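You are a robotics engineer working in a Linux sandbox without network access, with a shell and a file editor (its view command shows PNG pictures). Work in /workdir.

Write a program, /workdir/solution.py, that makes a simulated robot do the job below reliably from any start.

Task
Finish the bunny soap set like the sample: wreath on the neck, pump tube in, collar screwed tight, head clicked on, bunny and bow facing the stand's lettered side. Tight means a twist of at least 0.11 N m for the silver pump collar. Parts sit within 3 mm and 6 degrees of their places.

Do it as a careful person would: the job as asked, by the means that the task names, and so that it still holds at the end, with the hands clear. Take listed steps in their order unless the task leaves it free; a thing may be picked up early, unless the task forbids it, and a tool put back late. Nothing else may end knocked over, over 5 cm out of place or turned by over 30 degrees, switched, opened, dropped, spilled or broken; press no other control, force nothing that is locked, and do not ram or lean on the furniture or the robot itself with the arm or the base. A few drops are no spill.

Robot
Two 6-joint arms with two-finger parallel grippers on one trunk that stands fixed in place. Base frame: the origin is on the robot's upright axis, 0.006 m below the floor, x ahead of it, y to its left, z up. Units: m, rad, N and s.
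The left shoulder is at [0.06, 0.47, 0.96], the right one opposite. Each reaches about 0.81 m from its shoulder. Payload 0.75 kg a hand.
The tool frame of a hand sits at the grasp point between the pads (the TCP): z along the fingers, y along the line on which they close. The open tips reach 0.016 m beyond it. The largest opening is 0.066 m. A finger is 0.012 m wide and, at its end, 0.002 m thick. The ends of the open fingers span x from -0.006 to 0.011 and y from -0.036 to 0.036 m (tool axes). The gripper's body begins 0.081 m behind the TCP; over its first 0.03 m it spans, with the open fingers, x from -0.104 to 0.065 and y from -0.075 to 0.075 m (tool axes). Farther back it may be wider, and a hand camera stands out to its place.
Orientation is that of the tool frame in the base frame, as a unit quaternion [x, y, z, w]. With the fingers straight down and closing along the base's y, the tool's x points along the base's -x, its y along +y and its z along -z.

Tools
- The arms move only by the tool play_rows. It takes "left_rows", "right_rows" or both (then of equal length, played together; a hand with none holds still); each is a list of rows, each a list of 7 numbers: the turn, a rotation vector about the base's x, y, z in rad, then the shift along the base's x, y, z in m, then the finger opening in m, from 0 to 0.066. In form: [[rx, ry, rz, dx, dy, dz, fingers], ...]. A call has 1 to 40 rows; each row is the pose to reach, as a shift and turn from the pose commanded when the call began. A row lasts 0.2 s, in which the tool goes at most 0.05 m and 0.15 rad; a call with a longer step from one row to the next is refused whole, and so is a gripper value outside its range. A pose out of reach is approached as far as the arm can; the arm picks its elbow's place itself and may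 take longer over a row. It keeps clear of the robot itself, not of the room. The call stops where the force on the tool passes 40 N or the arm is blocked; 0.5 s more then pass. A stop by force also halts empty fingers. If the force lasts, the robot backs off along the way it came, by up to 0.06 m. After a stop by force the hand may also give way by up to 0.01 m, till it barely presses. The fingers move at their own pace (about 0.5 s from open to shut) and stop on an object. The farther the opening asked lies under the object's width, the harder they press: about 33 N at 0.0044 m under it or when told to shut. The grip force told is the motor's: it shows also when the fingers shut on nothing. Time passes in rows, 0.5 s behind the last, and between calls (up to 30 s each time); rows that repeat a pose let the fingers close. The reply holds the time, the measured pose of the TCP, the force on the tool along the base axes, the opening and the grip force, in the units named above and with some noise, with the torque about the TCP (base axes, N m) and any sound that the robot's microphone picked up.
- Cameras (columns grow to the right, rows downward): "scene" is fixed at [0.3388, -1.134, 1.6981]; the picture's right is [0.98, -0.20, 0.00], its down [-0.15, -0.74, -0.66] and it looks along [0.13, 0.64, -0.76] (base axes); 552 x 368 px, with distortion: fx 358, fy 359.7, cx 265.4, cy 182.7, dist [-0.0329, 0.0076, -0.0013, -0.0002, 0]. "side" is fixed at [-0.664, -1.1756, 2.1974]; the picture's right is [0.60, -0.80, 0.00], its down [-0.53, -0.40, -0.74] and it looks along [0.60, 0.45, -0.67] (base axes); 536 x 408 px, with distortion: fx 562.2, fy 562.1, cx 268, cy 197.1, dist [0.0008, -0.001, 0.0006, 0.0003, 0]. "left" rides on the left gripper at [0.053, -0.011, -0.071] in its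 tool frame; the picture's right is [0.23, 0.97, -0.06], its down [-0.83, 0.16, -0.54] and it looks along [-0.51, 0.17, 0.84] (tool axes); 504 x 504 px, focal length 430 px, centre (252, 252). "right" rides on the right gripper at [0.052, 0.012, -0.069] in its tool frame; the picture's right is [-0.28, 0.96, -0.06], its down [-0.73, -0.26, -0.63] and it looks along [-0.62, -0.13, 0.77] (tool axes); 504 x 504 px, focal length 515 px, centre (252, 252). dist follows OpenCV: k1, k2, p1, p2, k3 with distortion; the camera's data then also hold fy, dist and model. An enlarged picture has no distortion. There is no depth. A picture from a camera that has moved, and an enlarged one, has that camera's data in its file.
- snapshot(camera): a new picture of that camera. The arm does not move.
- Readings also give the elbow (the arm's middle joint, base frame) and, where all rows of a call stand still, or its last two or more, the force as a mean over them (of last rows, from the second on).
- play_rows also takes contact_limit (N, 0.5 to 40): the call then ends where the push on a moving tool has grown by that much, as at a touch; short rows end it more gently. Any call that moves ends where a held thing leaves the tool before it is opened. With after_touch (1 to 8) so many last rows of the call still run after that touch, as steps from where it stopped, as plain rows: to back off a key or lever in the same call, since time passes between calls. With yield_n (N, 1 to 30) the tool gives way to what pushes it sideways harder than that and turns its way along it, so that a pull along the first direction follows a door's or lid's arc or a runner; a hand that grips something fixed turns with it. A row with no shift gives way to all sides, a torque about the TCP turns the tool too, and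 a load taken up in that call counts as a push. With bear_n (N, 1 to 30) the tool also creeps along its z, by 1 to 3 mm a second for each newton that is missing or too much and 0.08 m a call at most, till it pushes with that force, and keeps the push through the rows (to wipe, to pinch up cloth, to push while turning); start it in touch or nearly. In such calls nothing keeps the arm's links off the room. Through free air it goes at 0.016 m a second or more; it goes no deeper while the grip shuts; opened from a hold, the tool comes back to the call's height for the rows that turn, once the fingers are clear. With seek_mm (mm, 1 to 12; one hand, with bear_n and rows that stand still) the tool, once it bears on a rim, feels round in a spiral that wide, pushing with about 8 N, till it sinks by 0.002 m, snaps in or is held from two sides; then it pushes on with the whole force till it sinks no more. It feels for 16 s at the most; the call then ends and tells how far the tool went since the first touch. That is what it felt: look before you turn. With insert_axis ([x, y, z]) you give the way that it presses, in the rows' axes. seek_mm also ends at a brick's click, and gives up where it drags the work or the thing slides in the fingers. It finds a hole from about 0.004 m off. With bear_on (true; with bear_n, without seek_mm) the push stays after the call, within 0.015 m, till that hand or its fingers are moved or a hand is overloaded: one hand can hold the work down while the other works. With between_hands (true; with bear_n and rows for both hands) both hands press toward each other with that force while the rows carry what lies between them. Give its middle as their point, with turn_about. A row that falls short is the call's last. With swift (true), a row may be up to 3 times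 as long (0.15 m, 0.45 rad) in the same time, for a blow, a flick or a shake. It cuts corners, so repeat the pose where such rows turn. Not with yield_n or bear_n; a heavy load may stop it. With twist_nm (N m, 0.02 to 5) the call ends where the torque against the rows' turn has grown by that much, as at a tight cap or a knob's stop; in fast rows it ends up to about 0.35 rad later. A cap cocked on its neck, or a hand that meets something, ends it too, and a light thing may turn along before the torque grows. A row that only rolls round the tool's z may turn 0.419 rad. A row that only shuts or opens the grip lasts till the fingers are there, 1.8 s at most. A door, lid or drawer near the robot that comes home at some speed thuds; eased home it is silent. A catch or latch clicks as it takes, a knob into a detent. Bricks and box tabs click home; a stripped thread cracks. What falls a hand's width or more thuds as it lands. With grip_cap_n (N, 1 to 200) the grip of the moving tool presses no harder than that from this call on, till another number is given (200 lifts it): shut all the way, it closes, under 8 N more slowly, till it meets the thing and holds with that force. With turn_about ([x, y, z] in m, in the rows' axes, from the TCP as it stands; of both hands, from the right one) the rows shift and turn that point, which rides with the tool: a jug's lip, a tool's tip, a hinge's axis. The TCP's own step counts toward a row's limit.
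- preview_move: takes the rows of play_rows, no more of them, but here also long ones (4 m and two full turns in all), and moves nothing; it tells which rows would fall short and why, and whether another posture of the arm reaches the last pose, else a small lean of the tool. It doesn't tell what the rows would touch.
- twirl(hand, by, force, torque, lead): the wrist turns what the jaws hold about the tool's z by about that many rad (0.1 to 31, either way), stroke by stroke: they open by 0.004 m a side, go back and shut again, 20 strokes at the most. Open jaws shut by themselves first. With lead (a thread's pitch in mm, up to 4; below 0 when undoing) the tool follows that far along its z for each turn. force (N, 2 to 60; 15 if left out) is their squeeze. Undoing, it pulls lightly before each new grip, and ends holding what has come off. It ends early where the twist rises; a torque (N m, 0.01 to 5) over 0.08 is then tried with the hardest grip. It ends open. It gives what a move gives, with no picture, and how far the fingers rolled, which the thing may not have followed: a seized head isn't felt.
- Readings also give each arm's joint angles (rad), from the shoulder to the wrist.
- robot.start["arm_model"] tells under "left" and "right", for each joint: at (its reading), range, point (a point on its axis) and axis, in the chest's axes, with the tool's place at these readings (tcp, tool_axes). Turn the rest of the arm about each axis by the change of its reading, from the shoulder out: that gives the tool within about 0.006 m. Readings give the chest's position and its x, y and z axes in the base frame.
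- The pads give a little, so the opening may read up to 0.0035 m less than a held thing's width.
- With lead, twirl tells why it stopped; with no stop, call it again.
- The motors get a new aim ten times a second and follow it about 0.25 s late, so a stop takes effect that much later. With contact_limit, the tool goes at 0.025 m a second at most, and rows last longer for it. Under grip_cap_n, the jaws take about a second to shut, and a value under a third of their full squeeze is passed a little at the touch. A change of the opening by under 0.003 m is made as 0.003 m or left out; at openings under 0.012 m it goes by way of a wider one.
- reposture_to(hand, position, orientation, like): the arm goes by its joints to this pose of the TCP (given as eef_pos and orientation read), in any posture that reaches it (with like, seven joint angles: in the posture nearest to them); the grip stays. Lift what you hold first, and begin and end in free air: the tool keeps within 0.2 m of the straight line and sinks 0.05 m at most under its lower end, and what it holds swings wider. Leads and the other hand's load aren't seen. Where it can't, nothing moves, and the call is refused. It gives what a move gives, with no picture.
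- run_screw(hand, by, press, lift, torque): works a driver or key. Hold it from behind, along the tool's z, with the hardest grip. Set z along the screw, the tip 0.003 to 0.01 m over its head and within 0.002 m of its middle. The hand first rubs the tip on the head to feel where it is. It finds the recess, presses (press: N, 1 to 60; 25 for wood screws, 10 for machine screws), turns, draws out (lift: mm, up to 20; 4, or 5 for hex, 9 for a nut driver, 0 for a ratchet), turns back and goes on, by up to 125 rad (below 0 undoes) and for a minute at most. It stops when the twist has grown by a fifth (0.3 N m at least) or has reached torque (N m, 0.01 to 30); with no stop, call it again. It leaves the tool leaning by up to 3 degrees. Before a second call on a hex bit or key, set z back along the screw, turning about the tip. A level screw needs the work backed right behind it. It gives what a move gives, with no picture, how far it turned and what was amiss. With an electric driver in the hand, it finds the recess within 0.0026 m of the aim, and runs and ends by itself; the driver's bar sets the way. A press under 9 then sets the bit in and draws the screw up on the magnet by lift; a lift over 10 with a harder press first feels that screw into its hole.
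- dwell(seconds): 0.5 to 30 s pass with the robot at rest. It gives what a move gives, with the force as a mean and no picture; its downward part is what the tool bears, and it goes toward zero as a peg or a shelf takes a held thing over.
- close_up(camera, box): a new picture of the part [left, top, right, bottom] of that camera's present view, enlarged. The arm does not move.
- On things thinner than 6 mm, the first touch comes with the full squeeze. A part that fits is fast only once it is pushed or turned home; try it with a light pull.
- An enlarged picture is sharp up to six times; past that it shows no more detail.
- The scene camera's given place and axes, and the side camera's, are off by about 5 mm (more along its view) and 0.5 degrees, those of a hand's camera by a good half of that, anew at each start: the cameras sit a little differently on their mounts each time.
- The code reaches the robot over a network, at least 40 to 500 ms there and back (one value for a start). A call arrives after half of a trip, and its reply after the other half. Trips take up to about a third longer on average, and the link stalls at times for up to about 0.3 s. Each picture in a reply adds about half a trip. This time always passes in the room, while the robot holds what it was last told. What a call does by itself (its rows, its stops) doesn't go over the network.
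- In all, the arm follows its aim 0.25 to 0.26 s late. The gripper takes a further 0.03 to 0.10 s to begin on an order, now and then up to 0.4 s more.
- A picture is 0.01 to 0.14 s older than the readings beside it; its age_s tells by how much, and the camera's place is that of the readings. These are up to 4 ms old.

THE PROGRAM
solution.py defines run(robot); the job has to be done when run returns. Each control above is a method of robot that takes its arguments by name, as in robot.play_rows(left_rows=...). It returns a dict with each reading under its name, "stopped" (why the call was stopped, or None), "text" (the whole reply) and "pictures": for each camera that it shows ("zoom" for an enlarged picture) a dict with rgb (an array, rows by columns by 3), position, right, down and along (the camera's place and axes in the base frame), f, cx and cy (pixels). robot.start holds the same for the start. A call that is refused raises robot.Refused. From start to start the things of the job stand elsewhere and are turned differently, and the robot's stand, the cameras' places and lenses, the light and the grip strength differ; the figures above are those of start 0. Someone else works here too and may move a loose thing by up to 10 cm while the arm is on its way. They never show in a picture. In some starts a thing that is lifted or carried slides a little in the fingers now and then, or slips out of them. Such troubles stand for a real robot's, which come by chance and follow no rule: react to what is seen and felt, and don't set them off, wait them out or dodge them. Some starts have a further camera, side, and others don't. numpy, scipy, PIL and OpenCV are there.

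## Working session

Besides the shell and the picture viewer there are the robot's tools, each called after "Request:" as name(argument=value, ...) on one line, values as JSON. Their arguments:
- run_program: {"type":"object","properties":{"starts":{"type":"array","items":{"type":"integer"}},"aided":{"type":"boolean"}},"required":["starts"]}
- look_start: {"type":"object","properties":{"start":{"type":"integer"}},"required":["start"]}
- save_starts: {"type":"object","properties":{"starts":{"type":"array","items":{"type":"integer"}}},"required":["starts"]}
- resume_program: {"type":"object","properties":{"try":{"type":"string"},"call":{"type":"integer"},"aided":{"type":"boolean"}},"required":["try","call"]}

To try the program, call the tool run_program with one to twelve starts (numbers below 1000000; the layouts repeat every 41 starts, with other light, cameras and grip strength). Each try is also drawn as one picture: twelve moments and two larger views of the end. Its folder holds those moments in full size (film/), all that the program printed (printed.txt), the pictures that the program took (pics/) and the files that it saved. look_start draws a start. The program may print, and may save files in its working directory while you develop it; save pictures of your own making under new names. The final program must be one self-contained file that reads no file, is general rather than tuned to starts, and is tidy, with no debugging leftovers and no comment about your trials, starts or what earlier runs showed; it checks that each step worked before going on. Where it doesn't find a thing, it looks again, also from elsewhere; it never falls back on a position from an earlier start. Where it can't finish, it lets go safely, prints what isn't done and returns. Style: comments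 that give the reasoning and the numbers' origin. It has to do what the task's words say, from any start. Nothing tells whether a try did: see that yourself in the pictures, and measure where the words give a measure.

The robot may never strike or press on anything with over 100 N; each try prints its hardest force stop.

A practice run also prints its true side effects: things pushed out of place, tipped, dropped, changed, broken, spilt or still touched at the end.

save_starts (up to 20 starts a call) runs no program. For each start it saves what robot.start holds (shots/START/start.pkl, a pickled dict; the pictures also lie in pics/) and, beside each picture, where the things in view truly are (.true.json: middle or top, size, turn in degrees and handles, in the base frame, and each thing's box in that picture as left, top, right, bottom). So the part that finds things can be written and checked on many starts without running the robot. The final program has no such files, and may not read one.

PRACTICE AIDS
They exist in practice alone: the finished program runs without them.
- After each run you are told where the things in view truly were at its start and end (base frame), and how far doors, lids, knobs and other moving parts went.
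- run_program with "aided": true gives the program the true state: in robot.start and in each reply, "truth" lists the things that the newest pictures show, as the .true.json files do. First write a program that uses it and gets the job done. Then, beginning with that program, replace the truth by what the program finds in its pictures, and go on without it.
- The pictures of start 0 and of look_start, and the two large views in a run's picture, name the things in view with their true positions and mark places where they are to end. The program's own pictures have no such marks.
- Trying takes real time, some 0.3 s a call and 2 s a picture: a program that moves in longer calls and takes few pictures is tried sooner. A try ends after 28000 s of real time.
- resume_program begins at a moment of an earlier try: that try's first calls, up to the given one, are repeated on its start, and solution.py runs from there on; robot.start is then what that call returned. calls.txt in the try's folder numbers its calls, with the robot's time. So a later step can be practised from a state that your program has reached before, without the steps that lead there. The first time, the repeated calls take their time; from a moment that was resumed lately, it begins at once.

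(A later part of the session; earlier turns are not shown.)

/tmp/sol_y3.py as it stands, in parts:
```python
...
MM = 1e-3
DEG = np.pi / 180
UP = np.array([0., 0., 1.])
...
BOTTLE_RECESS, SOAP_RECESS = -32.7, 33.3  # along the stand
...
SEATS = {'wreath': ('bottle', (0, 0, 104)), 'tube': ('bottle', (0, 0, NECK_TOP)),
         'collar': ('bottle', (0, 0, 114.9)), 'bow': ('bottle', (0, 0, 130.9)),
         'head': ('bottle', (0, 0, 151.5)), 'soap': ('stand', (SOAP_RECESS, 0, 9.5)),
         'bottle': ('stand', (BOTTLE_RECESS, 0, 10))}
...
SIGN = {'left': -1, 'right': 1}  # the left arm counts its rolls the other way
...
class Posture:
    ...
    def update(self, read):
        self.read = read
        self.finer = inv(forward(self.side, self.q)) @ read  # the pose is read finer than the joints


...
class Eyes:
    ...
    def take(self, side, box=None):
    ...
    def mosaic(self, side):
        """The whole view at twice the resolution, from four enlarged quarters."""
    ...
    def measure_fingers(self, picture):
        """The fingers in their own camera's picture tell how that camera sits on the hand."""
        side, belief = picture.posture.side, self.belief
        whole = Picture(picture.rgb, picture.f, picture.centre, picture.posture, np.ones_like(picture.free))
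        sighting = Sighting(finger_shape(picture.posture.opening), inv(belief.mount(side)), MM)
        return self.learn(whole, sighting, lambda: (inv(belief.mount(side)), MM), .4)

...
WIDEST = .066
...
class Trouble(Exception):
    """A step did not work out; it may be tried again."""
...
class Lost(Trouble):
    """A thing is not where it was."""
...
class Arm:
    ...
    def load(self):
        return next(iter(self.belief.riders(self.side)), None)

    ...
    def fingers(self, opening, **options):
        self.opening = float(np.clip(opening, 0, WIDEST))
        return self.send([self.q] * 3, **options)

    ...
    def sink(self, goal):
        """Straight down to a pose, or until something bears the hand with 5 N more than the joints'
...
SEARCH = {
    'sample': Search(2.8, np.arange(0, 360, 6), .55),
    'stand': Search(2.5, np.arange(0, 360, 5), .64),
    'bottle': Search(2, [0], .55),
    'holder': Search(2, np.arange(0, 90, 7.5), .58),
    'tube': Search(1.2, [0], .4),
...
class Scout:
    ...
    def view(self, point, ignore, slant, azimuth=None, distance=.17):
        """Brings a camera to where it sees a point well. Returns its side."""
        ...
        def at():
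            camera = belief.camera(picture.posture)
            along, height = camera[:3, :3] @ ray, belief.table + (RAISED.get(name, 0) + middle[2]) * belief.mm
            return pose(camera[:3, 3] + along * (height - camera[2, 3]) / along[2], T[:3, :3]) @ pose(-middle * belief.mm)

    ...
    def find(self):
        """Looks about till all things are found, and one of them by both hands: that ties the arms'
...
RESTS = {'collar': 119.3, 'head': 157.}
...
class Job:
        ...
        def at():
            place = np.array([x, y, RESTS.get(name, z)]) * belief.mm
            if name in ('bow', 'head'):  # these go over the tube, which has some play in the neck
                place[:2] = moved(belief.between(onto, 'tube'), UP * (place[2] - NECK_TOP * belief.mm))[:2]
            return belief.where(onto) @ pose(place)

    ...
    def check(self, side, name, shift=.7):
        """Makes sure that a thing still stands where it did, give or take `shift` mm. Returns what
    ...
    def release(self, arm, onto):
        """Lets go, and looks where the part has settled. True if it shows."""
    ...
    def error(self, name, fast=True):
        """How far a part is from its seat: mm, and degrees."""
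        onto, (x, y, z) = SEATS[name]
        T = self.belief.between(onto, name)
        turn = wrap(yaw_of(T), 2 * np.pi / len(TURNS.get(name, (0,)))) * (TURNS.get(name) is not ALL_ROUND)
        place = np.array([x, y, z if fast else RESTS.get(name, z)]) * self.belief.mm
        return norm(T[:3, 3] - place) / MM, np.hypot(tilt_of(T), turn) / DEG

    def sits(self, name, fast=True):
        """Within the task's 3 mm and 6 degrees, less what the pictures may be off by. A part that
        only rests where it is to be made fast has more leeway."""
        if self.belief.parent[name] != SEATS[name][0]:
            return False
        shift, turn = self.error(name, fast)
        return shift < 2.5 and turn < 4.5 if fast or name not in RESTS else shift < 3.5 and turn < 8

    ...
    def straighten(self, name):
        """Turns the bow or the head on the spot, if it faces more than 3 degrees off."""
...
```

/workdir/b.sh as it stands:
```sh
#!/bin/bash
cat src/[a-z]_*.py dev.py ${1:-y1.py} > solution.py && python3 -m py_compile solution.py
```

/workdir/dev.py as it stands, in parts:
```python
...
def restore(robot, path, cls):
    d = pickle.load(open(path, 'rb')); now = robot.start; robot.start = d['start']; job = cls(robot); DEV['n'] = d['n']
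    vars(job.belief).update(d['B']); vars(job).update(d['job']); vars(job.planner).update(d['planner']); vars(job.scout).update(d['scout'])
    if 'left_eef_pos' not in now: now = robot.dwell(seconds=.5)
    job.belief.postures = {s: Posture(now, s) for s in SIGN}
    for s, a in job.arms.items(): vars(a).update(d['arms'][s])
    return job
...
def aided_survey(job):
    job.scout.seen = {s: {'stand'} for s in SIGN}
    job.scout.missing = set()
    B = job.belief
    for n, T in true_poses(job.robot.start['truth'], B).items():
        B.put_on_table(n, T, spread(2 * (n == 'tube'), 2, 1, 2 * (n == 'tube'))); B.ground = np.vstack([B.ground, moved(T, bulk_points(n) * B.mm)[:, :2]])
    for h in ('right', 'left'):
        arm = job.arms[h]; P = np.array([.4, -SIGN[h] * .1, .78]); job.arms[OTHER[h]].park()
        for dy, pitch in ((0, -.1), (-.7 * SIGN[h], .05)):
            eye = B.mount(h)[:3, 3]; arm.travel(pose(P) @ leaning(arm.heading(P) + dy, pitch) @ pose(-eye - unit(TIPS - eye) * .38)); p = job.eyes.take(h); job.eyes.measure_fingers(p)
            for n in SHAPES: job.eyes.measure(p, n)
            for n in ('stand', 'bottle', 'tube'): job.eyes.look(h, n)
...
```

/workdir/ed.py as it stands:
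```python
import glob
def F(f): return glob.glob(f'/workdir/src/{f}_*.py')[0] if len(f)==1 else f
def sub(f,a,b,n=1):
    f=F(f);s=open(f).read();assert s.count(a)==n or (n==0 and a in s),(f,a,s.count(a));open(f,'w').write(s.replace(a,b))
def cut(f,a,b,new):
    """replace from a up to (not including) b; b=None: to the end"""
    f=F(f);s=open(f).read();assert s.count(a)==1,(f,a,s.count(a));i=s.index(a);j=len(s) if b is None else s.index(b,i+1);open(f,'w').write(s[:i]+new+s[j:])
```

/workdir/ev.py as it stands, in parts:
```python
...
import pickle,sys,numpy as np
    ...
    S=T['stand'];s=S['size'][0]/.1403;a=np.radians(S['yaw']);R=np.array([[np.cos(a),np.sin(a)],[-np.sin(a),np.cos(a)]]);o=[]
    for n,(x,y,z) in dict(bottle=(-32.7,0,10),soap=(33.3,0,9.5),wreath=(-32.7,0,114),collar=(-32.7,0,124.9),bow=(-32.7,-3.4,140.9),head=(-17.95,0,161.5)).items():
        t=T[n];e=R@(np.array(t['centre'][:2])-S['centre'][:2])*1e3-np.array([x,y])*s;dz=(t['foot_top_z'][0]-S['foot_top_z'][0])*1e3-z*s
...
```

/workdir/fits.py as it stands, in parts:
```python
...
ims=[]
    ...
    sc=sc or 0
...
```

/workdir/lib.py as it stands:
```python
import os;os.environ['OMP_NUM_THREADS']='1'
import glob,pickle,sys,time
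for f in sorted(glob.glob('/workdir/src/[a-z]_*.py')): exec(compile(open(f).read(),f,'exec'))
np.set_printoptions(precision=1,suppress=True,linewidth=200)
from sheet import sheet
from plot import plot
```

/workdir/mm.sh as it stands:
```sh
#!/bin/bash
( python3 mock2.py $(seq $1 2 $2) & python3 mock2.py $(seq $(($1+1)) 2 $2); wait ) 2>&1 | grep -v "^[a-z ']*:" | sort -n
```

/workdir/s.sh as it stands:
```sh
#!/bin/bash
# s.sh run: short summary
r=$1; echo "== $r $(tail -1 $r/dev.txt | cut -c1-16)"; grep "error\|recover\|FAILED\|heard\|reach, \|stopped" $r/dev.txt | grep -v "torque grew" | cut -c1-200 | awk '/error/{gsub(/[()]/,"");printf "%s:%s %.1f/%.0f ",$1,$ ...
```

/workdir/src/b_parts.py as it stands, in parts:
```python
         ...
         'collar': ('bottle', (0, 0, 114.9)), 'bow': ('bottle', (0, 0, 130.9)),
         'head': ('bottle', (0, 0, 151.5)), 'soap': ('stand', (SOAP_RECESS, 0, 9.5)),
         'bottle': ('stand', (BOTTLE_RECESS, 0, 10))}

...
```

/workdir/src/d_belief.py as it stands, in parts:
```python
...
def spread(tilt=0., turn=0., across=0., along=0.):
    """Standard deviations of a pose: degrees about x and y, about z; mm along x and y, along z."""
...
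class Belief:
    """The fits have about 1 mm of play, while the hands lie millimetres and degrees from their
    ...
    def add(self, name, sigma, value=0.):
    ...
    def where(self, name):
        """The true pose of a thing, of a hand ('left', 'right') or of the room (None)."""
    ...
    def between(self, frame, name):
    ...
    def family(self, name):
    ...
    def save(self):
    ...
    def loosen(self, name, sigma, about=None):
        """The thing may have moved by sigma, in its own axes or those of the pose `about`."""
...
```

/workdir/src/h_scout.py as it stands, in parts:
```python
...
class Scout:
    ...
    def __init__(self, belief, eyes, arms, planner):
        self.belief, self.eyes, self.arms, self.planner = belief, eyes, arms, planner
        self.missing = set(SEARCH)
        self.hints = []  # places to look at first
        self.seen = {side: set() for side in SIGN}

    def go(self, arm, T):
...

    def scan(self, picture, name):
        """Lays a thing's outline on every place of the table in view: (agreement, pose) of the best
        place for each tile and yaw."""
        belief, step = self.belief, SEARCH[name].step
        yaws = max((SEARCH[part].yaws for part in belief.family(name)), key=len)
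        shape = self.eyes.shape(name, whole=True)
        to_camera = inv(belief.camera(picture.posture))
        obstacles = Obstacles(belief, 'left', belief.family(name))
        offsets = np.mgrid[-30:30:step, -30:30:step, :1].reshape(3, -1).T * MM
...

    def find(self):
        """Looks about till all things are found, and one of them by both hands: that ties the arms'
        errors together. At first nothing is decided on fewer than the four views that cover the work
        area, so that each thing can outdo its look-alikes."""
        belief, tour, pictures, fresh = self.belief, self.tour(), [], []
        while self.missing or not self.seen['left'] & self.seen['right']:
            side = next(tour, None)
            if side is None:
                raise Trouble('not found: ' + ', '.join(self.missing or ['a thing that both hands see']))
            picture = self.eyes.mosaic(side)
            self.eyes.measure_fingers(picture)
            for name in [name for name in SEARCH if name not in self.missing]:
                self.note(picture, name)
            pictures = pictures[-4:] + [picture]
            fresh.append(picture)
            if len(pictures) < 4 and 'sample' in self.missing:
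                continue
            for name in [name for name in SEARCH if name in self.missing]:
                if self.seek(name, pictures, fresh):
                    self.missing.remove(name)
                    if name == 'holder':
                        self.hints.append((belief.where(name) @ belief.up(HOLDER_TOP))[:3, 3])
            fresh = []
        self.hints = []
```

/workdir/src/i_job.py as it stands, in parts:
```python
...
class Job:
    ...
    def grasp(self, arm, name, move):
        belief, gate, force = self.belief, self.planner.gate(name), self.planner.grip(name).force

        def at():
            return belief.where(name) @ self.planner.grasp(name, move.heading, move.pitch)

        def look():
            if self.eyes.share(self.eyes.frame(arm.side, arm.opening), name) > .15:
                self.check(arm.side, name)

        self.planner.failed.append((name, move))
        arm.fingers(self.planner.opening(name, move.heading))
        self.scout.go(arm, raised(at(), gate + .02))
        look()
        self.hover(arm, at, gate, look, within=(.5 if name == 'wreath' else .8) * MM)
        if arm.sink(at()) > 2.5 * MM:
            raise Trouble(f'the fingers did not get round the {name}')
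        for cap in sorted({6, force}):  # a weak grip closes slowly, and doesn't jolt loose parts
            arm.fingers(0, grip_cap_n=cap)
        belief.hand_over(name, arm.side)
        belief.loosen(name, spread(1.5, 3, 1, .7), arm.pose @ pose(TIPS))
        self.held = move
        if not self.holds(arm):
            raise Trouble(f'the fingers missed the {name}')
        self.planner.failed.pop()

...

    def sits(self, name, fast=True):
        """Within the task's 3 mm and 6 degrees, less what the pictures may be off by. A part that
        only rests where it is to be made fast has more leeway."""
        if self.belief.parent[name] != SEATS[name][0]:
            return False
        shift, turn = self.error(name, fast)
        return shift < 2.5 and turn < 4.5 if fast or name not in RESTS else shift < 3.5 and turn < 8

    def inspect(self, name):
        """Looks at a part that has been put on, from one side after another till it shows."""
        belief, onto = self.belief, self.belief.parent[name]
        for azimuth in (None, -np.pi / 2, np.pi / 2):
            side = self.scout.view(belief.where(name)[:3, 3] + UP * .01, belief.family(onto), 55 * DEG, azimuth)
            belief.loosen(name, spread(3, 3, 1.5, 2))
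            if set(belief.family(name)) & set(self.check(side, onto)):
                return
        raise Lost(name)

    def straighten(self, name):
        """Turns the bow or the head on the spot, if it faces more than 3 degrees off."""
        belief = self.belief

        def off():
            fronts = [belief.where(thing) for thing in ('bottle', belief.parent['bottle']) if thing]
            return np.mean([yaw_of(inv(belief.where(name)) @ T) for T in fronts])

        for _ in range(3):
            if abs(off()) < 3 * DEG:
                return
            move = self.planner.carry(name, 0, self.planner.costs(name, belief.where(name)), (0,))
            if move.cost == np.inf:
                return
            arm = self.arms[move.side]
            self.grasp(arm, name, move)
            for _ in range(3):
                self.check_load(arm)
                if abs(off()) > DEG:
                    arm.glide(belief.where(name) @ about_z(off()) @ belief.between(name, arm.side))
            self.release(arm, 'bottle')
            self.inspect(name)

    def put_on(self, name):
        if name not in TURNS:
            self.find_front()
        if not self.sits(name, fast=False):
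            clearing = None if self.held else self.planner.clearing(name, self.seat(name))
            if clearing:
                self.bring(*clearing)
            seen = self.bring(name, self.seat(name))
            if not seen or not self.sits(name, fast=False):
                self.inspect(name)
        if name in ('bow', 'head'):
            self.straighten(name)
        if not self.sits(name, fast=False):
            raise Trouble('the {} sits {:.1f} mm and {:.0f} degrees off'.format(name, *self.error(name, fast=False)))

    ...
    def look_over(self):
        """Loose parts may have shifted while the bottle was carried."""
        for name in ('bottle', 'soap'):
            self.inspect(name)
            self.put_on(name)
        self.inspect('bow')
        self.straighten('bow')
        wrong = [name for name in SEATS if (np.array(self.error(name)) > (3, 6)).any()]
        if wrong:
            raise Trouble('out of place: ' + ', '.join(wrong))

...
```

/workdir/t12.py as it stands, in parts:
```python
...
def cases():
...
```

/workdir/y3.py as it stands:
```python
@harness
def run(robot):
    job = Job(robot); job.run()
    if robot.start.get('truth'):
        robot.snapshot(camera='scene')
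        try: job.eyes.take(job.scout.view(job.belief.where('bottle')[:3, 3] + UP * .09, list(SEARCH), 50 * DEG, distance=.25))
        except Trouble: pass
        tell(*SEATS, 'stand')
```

```bash
cd /workdir && python3 - <<'E'
from ed import *
sub('h',"""        self.seen = {side: set() for side in SIGN}
""","""        self.seen = {side: set() for side in SIGN}  # by each hand's camera
""")
sub('h',"""    def scan(self, picture, name):""",'''    def find_fingers(self, arm):
        """Nearly shut, the fingers can't be mistaken; wide apart, they tell their distance best, but
        their cut-outs may pass for their rims. So they open by steps, each leaving less doubt (mm)."""
        state = self.belief.save()
        scores = []
        for opening, doubt in ((.012, 3), (.03, 1), (.048, .4), (WIDEST, 0)):
            arm.fingers(opening)
            scores.append(self.eyes.measure_fingers(self.eyes.take(arm.side)))
            self.belief.loosen(arm.side + ' mount', spread(0, 0, doubt / 3, doubt))
        if np.count_nonzero(scores) < 3:
            self.belief.restore(state)
        else:
            self.seen[arm.side].add('fingers')

    def scan(self, picture, name):''')
cut('h',"    def find(self):","            for name in [name for name in SEARCH if name not in self.missing]",'''    def find(self):
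        """Looks about till all things are found, and each camera has seen its fingers and a thing
        that the other has seen: that ties the arms' errors together. At first nothing is decided on
        fewer than the four views that cover the work area, so that each thing can outdo its look-alikes."""
        belief, tour, pictures, fresh = self.belief, self.tour(), [], []
        while self.missing or not self.seen['left'] & self.seen['right'] > {'fingers'}:
            side = next(tour, None)
            if side is None:
                raise Trouble('not found: ' + ', '.join(self.missing or ['how the cameras sit']))
            if 'fingers' not in self.seen[side]:
                self.find_fingers(self.arms[side])
            picture = self.eyes.mosaic(side)
''')
sub('dev.py',"{'stand'}","{'stand', 'fingers'}")
sub('i',"if arm.sink(at()) > 2.5 * MM:","if arm.sink(at()) > 4 * MM:")
E
cat > t13.py <<'E'
from t12 import *
for nm,side,B,E,P in cases():
    o=[]
    for k,doubt in ((0,3),(2,1),(4,.4),(5,0)):
        p=P[k];B.postures[side]=p.posture;sc=E.measure_fingers(p);B.loosen(side+' mount',spread(0,0,doubt/3,doubt));o.append(f'{sc:.2f}')
    print(nm,*o,B[side+" mount"][3:]*1e3,end='; ')
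E
python3 t13.py; grep -n "seen" mock2.py rp.py; sh s.sh runs/030_start45; sh s.sh runs/030_start60
```

```text
41l 0.68 0.67 0.72 0.69 [  0.6   0.5 -10.1]; 41r 0.81 0.78 0.67 0.63 [-2.7  3.4 -1.6]; 46l 0.83 0.78 0.67 0.64 [-0.1  0.5 -1.6]; 46r 0.79 0.87 0.69 0.68 [-1.4  2.3 -2.7]; 52l 0.84 0.73 0.64 0.68 [1.8 2.3 2.8]; 52r 0.84 0.86 0.76 0.67 [0.6 0.7 2.8]; 57l 0.74 0.74 0.65 0.67 [ 0.6 -3.   0.3]; 57r 0.72 0.67 0.64 0.62 [1.7 1.3 6.7]; 58l 0.79 0.72 0.68 0.70 [-1.4  4.4 -0. ]; 58r 0.82 0.71 0.76 0.82 [ -2.2  -1.2 -12.4]; 60l 0.64 0.67 0.66 0.75 [-0.2  0.9 -0.4]; 60r 0.67 0.72 0.73 0.67 [-0.2  3.8 -9.3]; 82l 0.80 0.74 0.74 0.75 [-2.3  3.  -6.2]; 82r 0.82 0.75 0.75 0.68 [-4.  -0.8 -2. ]; 83l 0.76 0.71 0.67 0.68 [ 0.6  1.8 -3.9]; 83r 0.74 0.63 0.63 0.68 [ 1.2  1.5 -3.5]; 84l 0.73 0.71 0.71 0.67 [ 3.1 -0.4 -0.3]; 84r 0.86 0.82 0.72 0.65 [-0.9 -1.7 -2.8]; 85l 0.66 0.69 0.58 0.53 [-3.4  1.4  2.4]; 85r 0.77 0.71 0.69 0.66 [ 1.2  2.3 -3.8]; == runs/030_start45 568 wall 1231.89
62:wreath 0.7/1 62:wreath 0.7/1 109:tube 0.8/0 109:tube 0.8/0 158:collar 1.6/0 158:collar 1.6/0 233:collar 0.8/1 285:bow 0.7/1 285:bow 0.7/1 329:head 0.8/1 329:head 0.8/1 347 ! l [366.2 229.1 954.3] F -2 1 15 T -0.01 o 6.6 0  {'heard': 'snap'}
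354:head 0.8/1 400:soap 0.9/1 400:soap 0.9/1 437:bottle 2.2/0 437:bottle 2.2/0 444:bottle 2.4/4 444:bottle 2.4/4 447:soap 1.2/1 447:soap 1.2/1 450:wreath 0.7/0 450:tube 0.8/0 450:collar 0.9/0 450:bow 0.5/1 450:head 1.3/1 450:soap 1.2/1 450:bottle 3.0/1 450 > recover (out of place: bottle)
456:bottle 3.1/3 496:bottle 2.9/1 503:bottle 2.6/1 503:bottle 2.6/1 503 > recover (the bottle sits 2.6 mm and 1 degrees off)
509:bottle 3.6/3 548:bottle 2.7/1 555:bottle 2.5/2 558:soap 1.3/1 558:soap 1.3/1 561:wreath 1.0/0 561:tube 1.2/1 561:collar 1.2/1 561:bow 0.6/1 561:head 1.7/1 561:soap 1.3/1 561:bottle 2.1/1 561 > recover (None)

== runs/030_start60 571 wall 1205.85
68:wreath 1.1/0 68:wreath 1.1/0 145:tube 0.4/0 145:tube 0.4/0 223:collar 0.9/0 223:collar 0.9/0 236 > recover (the bottle is not to be seen where it should be)
321:collar 0.9/0 392:bow 0.5/1 392:bow 0.5/1 427:head 1.2/1 427:head 1.2/1 446 ! l [360.2 174.7 960.4] F -1 -1 15 T 0.02 o 6.5 0  {'heard': 'snap'}
452:head 0.6/1 492:soap 1.7/1 492:soap 1.7/1 549:bottle 2.0/0 549:bottle 2.0/0 555:bottle 1.6/1 555:bottle 1.6/1 561:soap 1.1/1 561:soap 1.1/1 564:wreath 0.8/0 564:tube 0.1/0 564:collar 0.4/0 564:bow 0.8/1 564:head 0.4/0 564:soap 1.2/1 564:bottle 1.6/1 564 > recover (None)
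```

```bash
cd /workdir && cat > t14.py <<'E'
from lib import *
for f in sorted(sum([glob.glob(a+'/cp_all_parts*') for a in sys.argv[1:]],[])):
    B=Belief.__new__(Belief);vars(B).update(pickle.load(open(f,'rb'))['B'])
    print(f[5:16],*[f'{n[:3]} {B.between(SEATS[n][0],n)[:3,3]/B.mm-SEATS[n][1]}' for n in('bottle','soap','head','bow')])
E
python3 t14.py runs/02[89]* runs/030*; python3 tr.py runs/030_start45 400 600 bottle; awk '$1>=436 && $1<=456' runs/030_start45/dev.txt | grep -v " \. " | cut -c1-100; python3 fits.py runs/030_start45 "name in ('stand','bottle') and 443<n<457" 4 380
```

```text
028_start46 bot [ 1.4 -1.  -1.4] soa [ 0.8  0.4 -0.9] hea [ 0.3 -0.5 -0.1] bow [ 0.7  0.  -0.2]
028_start52 bot [ 1.2  0.3 -1.3] soa [-0.5  0.8 -1. ] hea [-0.4 -0.1  0.2] bow [-1.6 -0.4 -0.1]
029_start54 bot [ 1.3  1.1 -0.9] soa [ 0.9 -0.9 -0.8] hea [-0.3 -0.2  0.5] bow [-0.6 -0.1  0.1]
029_start55 bot [-0.5  0.5 -0.5] soa [ 0.1  0.8 -0.8] hea [ 0.2 -0.6  0.1] bow [-0.2 -0.4  0.1]
029_start58 bot [ 1.1 -1.5 -1.3] soa [ 0.3  0.6 -0.9] hea [-0.3  0.3  0. ] bow [-0.1  0.5 -0.1]
029_start59 bot [ 0.9  0.6 -0.8] soa [-0.4  0.9 -1. ] hea [-0.6 -0.7  0.2] bow [-1.2 -0.9 -0. ]
030_start42 bot [ 0.1  1.8 -1.3] soa [-0.9  1.  -1.1] hea [-0.5  0.  -0.4] bow [-0.9  0.2 -0.6]
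030_start45 bot [-1.3 -1.3 -1.1] soa [ 0.1 -0.8 -0.9] hea [-0.8  0.3  0.4] bow [ 0.1 -0.2 -0.1]
030_start51 bot [ 0.3  0.6 -0.7] soa [ 1.   0.8 -1. ] hea [ 0.2 -0.   0.3] bow [ 0.7  0.9 -0.1]
030_start56 bot [-1.5  0.5 -0.8] soa [-0.9 -0.5 -1. ] hea [-0.1  0.   0.5] bow [-0.4  0.4 -0.1]
030_start57 bot [-0.8 -0.3 -0.5] soa [-1.  -0.6 -1. ] hea [-0.1 -0.6  0. ] bow [ 0.5 -0.3 -0.3]
030_start60 bot [-1.3 -1.4  0.5] soa [ 0.4 -1.3 -1. ] hea [0.  0.  0.3] bow [-0.6  0.2  0. ]
414 bottle 366 228 794 -59 0; 416 bottle 475 127 804 -22 1; 417 bottle 474 125 800 -21 0; 423 bottle 475 127 787 -21 0; 424 bottle 475 127 779 -21 0; 431 bottle 475 125 775 -21 0; 432 bottle 474 125 770 -21 0; 434 bottle 473 125 767 -21 0; 470 bottle 474 127 800 -21 0; 472 bottle 475 127 807 -21 1; 473 bottle 477 127 803 -20 1; 474 bottle 474 127 805 -20 0; 480 bottle 476 126 788 -20 1; 481 bottle 476 125 781 -20 1; 485 bottle 473 128 780 -20 0; 487 bottle 476 126 780 -20 1; 488 bottle 474 125 780 -19 1; 490 bottle 473 127 780 -20 0; 491 bottle 476 125 777 -20 1; 492 bottle 474 127 769 -20 0; 493 bottle 474 128 767 -19 0; 528 bottle 474 128 801 -19 0; 530 bottle 474 127 806 -19 0; 538 bottle 476 125 790 -19 1; 539 bottle 473 124 781 -20 1; 543 bottle 475 127 779 -19 1; 544 bottle 476 127 773 -19 1; 545 bottle 474 127 767 -19 1; 
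437 fit stand 0.54 chi 0 0.1d 0.8mm
437 fit bottle 0.45 chi 1 1.0d 0.4mm
437 fit wreath 0.44 chi 3 0.6d 1.3mm
437 fit collar 0.62 chi 0 0.2d 0.1mm
437 fit bow 0.60 chi 0 0.1d 0.1mm
437 fit head 0.56 chi 3 0.4d 0.4mm
437 < error (bottle False) = (2.226 0.3629)
437 < error (bottle False) = (2.226 0.3629)
437 DONE bottle on the stand ('stand', 0.507, 0.114, 0.757, -21.0, 0) ('bottle', 0.473, 0.126, 0.767
437 CHECKPOINT all_parts_in_t
437 > inspect (bottle)
443 < view ([473.9 128.7 779.7] (stand bottle soap wreath tube collar bow head) 0.9599 None) = left
444 fit stand 0.77 chi 2 0.3d 0.8mm
444 fit bottle 0.55 chi 2 2.1d 2.0mm
444 fit wreath 0.30 chi 6 1.2d 0.9mm
444 fit collar 0.53 chi 7 0.8d 2.4mm
444 fit bow 0.40 chi 2 2.4d 0.5mm
444 < error (bottle False) = (2.379 3.551)
444 < error (bottle False) = (2.379 3.551)
444 > inspect (soap)
446 < view ([541.  104.4 779.5] (stand bottle soap wreath tube collar bow head) 0.9599 None) = left
447 fit stand 0.82 chi 2 0.3d 0.7mm
447 fit bottle 0.45 chi 6 0.8d 1.0mm
447 fit soap 0.78 chi 0 0.3d 0.2mm
447 fit wreath 0.19 chi 5 2.5d 1.1mm
447 fit collar 0.61 chi 9 1.4d 1.4mm
447 < error (soap False) = (1.192 0.7791)
447 < error (soap False) = (1.192 0.7791)
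447 > inspect (bow)
449 < view ([476.1 127.3 917.7] (bottle wreath tube collar bow head) 0.9599 None) = left
450 fit bottle 0.62 chi 7 1.1d 0.1mm
450 fit wreath 0.38 chi 8 2.9d 1.5mm
450 fit tube 0.45 chi 2 0.4d 0.9mm
450 fit collar 0.69 chi 4 0.6d 0.8mm
450 fit bow 0.68 chi 1 2.2d 0.8mm
450 fit head 0.60 chi 4 1.0d 0.6mm
450 < error (wreath) = (0.7106 0.1677)
450 < error (tube) = (0.8176 0.3975)
450 < error (collar) = (0.9166 0.4172)
450 < error (bow) = (0.5341 1.321)
450 < error (head) = (1.253 1.389)
450 < error (soap) = (1.218 0.705)
450 < error (bottle) = (3.046 1.245)
450 > recover (out of place: bottle)
453 > inspect (bottle)
455 < view ([472.8 130.9 779.8] (stand bottle soap wreath tube collar bow head) 0.9599 None) = left
456 fit stand 0.79 chi 1 0.4d 0.3mm
456 fit bottle 0.54 chi 0 1.7d 0.6mm
456 fit wreath 0.30 chi 14 1.3d 1.6mm
456 fit collar 0.21 chi 10 0.6d 2.3mm
456 < error (bottle False) = (3.123 2.779)
456 < choose (bottle stand None) = (left/h345/p12/t0/c0.2 stand)
456 > grasp (left bottle left/h345/p12/t0/c0.2)
7
```

View /workdir/v/a.jpg

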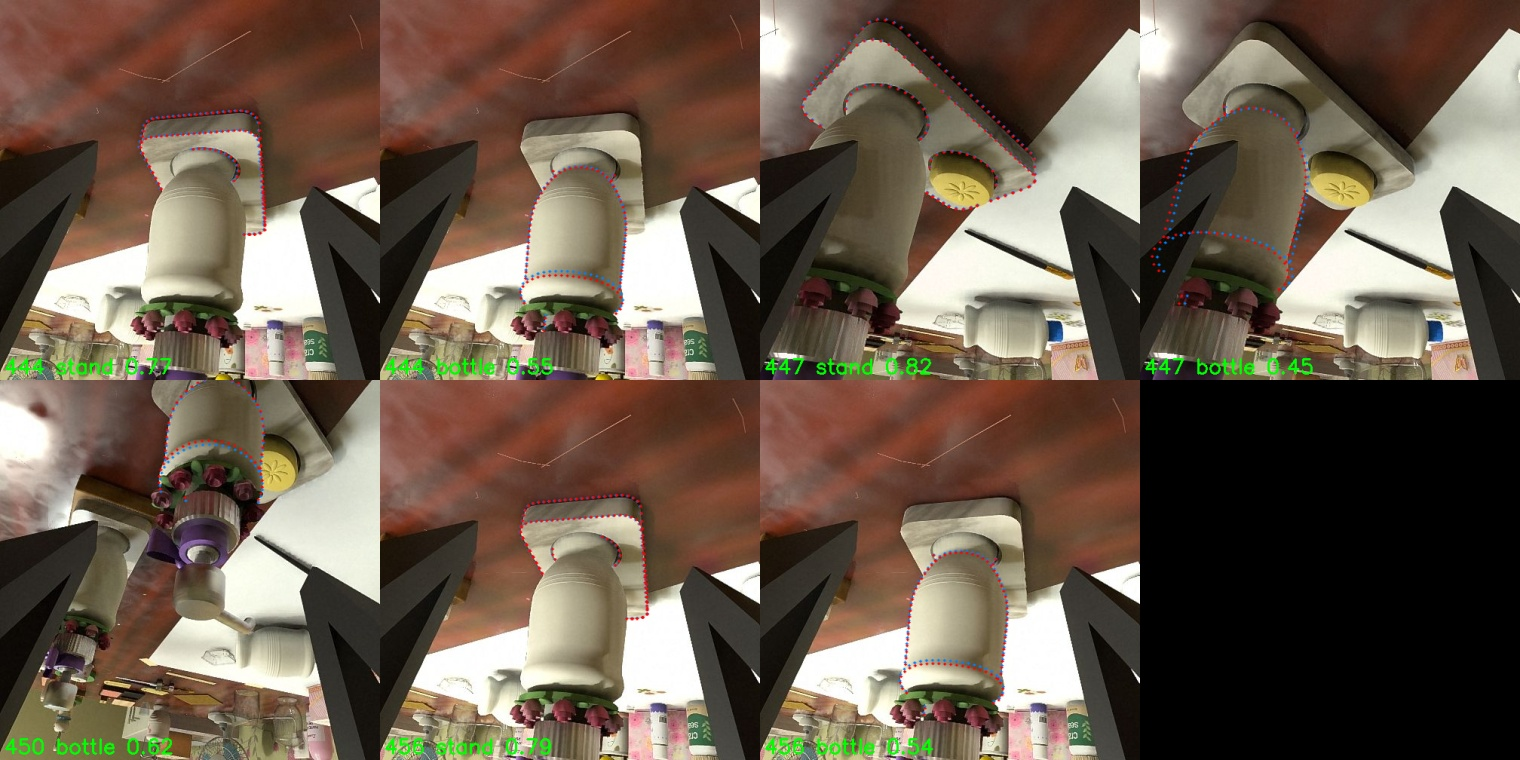

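```bash
cd /workdir && python3 - <<'E'
from ed import *
sub('b',"(SOAP_RECESS, 0, 9.5)","(SOAP_RECESS, 0, 8.8)");sub('b',"(BOTTLE_RECESS, 0, 10)","(BOTTLE_RECESS, 0, 9.2)")
sub('ev.py',"0,10),soap=(33.3,0,9.5)","0,9),soap=(33.3,0,9)")
cut('i',"    def sits(","    def straighten(",'''    def sits(self, name, fast=True):
        """Within the task's 3 mm and, less a degree that the bunny may be seen off by, its 6 degrees.
        A part that only rests where it is to be made fast has more leeway."""
        if self.belief.parent[name] != SEATS[name][0]:
            return False
        shift, turn = self.error(name, fast)
        return shift < 3 and turn < 5 if fast or name not in RESTS else shift < 3.5 and turn < 8

    def inspect(self, name, fast=True):
        """Looks at a part that has been put on, from one side after another. True once it is seen to sit."""
        belief, onto, shown = self.belief, self.belief.parent[name], False
        for azimuth in (None, -np.pi / 2, np.pi / 2):
            side = self.scout.view(belief.where(name)[:3, 3] + UP * .01, belief.family(onto), 55 * DEG, azimuth)
            if not shown:
                belief.loosen(name, spread(2, 3, 1.5, 2))
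            shown |= bool(set(belief.family(name)) & set(self.check(side, onto)))
            if shown and self.sits(name, fast):
                return True
        if not shown:
            raise Lost(name)
        return False

''')
sub('i',"""            self.release(arm, 'bottle')
            self.inspect(name)
""","""            self.release(arm, 'bottle')
            self.inspect(name, fast=False)
""")
sub('i',"""            if not seen or not self.sits(name, fast=False):
                self.inspect(name)
""","""            if not seen or not self.sits(name, fast=False):
                self.inspect(name, fast=False)
""")
sub('i',"wrong = [name for name in SEATS if (np.array(self.error(name)) > (3, 6)).any()]","wrong = [name for name in SEATS if not (self.sits(name) or self.inspect(name))]")
E
awk '$1>=224 && $1<=262' runs/030_start60/dev.txt | grep -v " \. " | cut -c1-100 | head -40;python3 fits.py runs/030_start60 "name in ('bottle',) and 230<n<262" 4 380
```

```text
229 ! r [ 246.6   14.5 1119.3] F 0 1 2 T 0.01 o 66.0 0 {'hand': 'right', 'position': [0.247869055752
232 fit bottle 0.24 chi 19 0.8d 5.4mm
232 fit wreath 0.19 chi 11 0.8d 4.9mm
232 fit tube 0.42 chi 8 0.6d 5.5mm
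232 fit collar 0.34 chi 1 0.1d 0.5mm
234 fit bottle 0.23 chi 27 0.4d 2.5mm
234 fit wreath 0.15 chi 9 0.9d 1.7mm
234 fit tube 0.66 chi 0 0.1d 0.2mm
234 fit collar 0.31 chi 1 0.2d 0.5mm
236 fit bottle 0.28 chi 13 1.4d 2.5mm
236 fit wreath 0.13 chi 1 0.1d 1.3mm
236 fit collar 0.33 chi 2 0.4d 1.3mm
236 > recover (the bottle is not to be seen where it should be)
242 ! r [ 178.3 -164.6  985. ] F 0 0 -4 T -0.02 o 66.0 0 {'hand': 'right', 'position': [0.1796584606
247 < view ([359.5 179.7 851.1] (sample stand bottle holder tube wreath soap bow collar head) 0.3491
251 fit other 0.77 chi 0 0.1d 0.0mm
251 fit sample 0.80 chi 1 0.2d 1.8mm
251 fit stand 0.88 chi 2 0.2d 1.1mm
251 fit holder 0.85 chi 1 0.1d 0.4mm
251 fit tube 0.50 chi 1 0.3d 0.8mm
251 fit wreath 0.56 chi 1 0.2d 0.9mm
251 fit soap 0.91 chi 1 0.1d 0.3mm
251 fit bow 0.79 chi 0 0.1d 0.1mm
251 fit collar 0.68 chi 1 0.1d 1.0mm
251 fit head 0.78 chi 1 0.4d 0.2mm
251 seek bottle True [358.7 179.7 766.1] 38
251 > hold_bottle (right)
251 < bench (left) = (None 1.14)
257 ! r [ 246.3   14.9 1119.6] F 0 2 4 T 0.03 o 66.0 0 {'hand': 'right', 'position': [0.247869055752
260 fit bottle 0.22 chi 13 0.3d 2.1mm
260 fit wreath 0.19 chi 8 1.7d 2.4mm
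260 fit tube 0.69 chi 1 0.2d 1.1mm
260 fit collar 0.32 chi 1 0.3d 0.6mm
262 fit bottle 0.27 chi 34 0.3d 3.8mm
262 fit wreath 0.21 chi 11 0.9d 2.2mm
262 fit tube 0.67 chi 0 0.1d 0.6mm
262 fit collar 0.35 chi 1 0.2d 0.7mm
4
```

View /workdir/v/a.jpg

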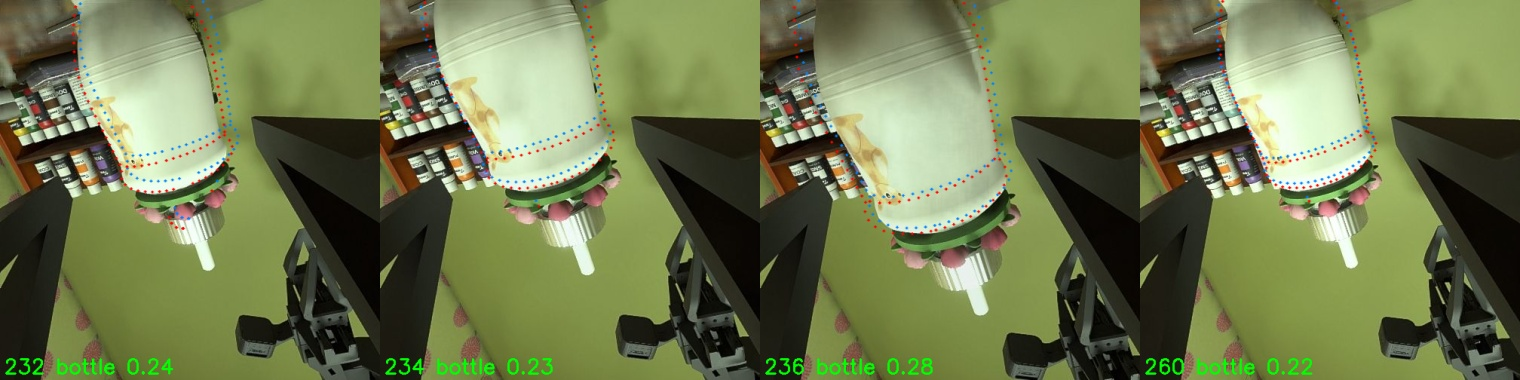

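```bash
cd /workdir && for r in runs/02[789]* runs/030*; do awk -v r=${r:5:3}${r:14} '/hold_bottle/{on=1;printf "%s ",r} on&&/grip_cap_n.: 20/{on=0;print " o",$(NF-3)} on&&/ fit /{if($1!=n){printf "| ";n=$1};printf "%s%s ",substr($3,1,1),substr($4,2)}' $r/dev.txt; done 2>/dev/null | cut -c1-120
```

```text
02743 | b.64 w.43 t.74 c.44 | b.65 w.41 t.88 c.50 | b.69 w.42 c.47  o 59.0
02744 | b.61 w.48 t.73 c.44 | b.57 w.39 t.77 c.33 | b.56 w.41 t.89 c.33  o 51.7
02746 | b.58 w.40 t.70 c.39 | b.53 w.43 t.80 c.44 | b.50 w.38 c.43  o 59.4
02747 | b.64 w.44 t.81 c.38 | b.66 w.39 t.94 c.36 | b.72 w.42 c.44  o 55.5
02748 | b.53 w.44 t.77 c.48 | b.61 w.45 t.75 c.50 | b.60 w.42 c.44  o 55.8
02749 | b.55 w.45 t.75 c.45 | b.62 w.43 t.75 c.39 | b.63 w.33 c.37  o 53.1
02750 | b.69 w.43 t.78 c.44 | b.68 w.41 t.80 c.36 | b.71 w.44 c.40  o 56.0
02752 | b.66 w.48 t.91 c.42 | b.67 w.48 t.81 c.30 | b.69 w.41 t.89 c.27  o 52.3
02846 | b.44 w.38 t.66 c.45 | b.51 w.41 t.76 c.51 | b.51 w.36 c.52  o 59.4
02852 | b.66 w.47 t.88 c.33 | b.66 w.47 t.92 c.35 | b.67 w.42 c.32  o 52.3
02853 | b.50 w.41 t.71 c.34 | b.60 w.39 t.79 c.38 | b.63 w.38 c.48  o 51.8
02854 | b.53 w.43 t.78 c.42 | b.56 w.41 t.84 c.35 | b.70 w.40 c.40  o 54.7
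02856 | b.63 w.34 t.76 c.41 | b.68 w.37 t.74 c.39 | b.68 w.32 t.73 c.42  o 54.9
02859 | b.44 w.40 t.78 c.46 | b.61 w.40 t.80 c.47 | b.62 w.31 t.81 c.42  o 53.5
02953 | b.61 w.37 t.85 c.30 | b.61 w.40 t.92 c.33 | b.66 w.37 c.46  o 52.5
02954 | b.57 w.39 t.76 c.30 | b.58 w.38 t.85 c.31 | b.63 w.39 t.97 c.32  o 55.0
02955 | b.62 w.36 t.83 c.36 | b.63 w.35 t.88 c.38 | b.67 w.40 c.36  o 60.0
02958 | b.56 w.36 t.78 c.47 | b.54 w.34 t.86 c.50 | b.68 w.38 c.43  o 56.6
02959 | b.59 w.46 t.78 c.43 | b.64 w.45 t.79 c.46 | b.68 w.40 t.89 c.39  o 56.0
03042 | b.53 w.37 t.79 c.45 | b.63 w.41 t.79 c.47 | b.67 w.30 c.37  o 55.6
03045 | b.61 w.31 t.93 c.43 | b.54 w.37 t.83 c.42 | b.57 w.41 c.37  o 59.7
03051 | b.63 w.43 t.77 c.46 | b.63 w.36 t.78 c.46 | b.66 w.32 t.78 c.37  o 54.0
03056 | b.64 w.33 t.78 c.41 | b.67 w.37 t.79 c.34 | b.70 w.32 t.80 c.45  o 55.2
03057 | b.62 w.40 t.74 c.33 | b.54 w.38 t.72 c.30 | b.65 w.43 c.39  o 53.2
03060 | b.24 w.19 t.42 c.34 | b.23 w.15 t.66 c.31 | b.28 w.13 c.33 | o.77 s.80 s.88 h.85 t.50 w.56 s.91 b.79 c.68 h.78 0
```

```bash
cd /workdir; ./mm.sh 2 3 2>&1 | tail -3; ./b.sh y3.py; du -sh runs; df -h /workdir | tail -1
```

```text
2 228 18s wreath:l0c2.4 B bottle:l0c0.0->T tube:l0c4.5 collar:l-36c5.6 B bow:l0c9.4 head:l0c0.9 soap:l24c5.2 bottle:l-12c0.2
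3 237 21s wreath:l12c2.4 B bottle:l0c0.0->T tube:l0c5.3 collar:l0c3.8 B bow:l24c12.0 head:l12c4.3 soap:l-12c8.4 bottle:l24c0.6
6.1G	runs
/dev/vda        252G  7.5G   74G  10% /
```

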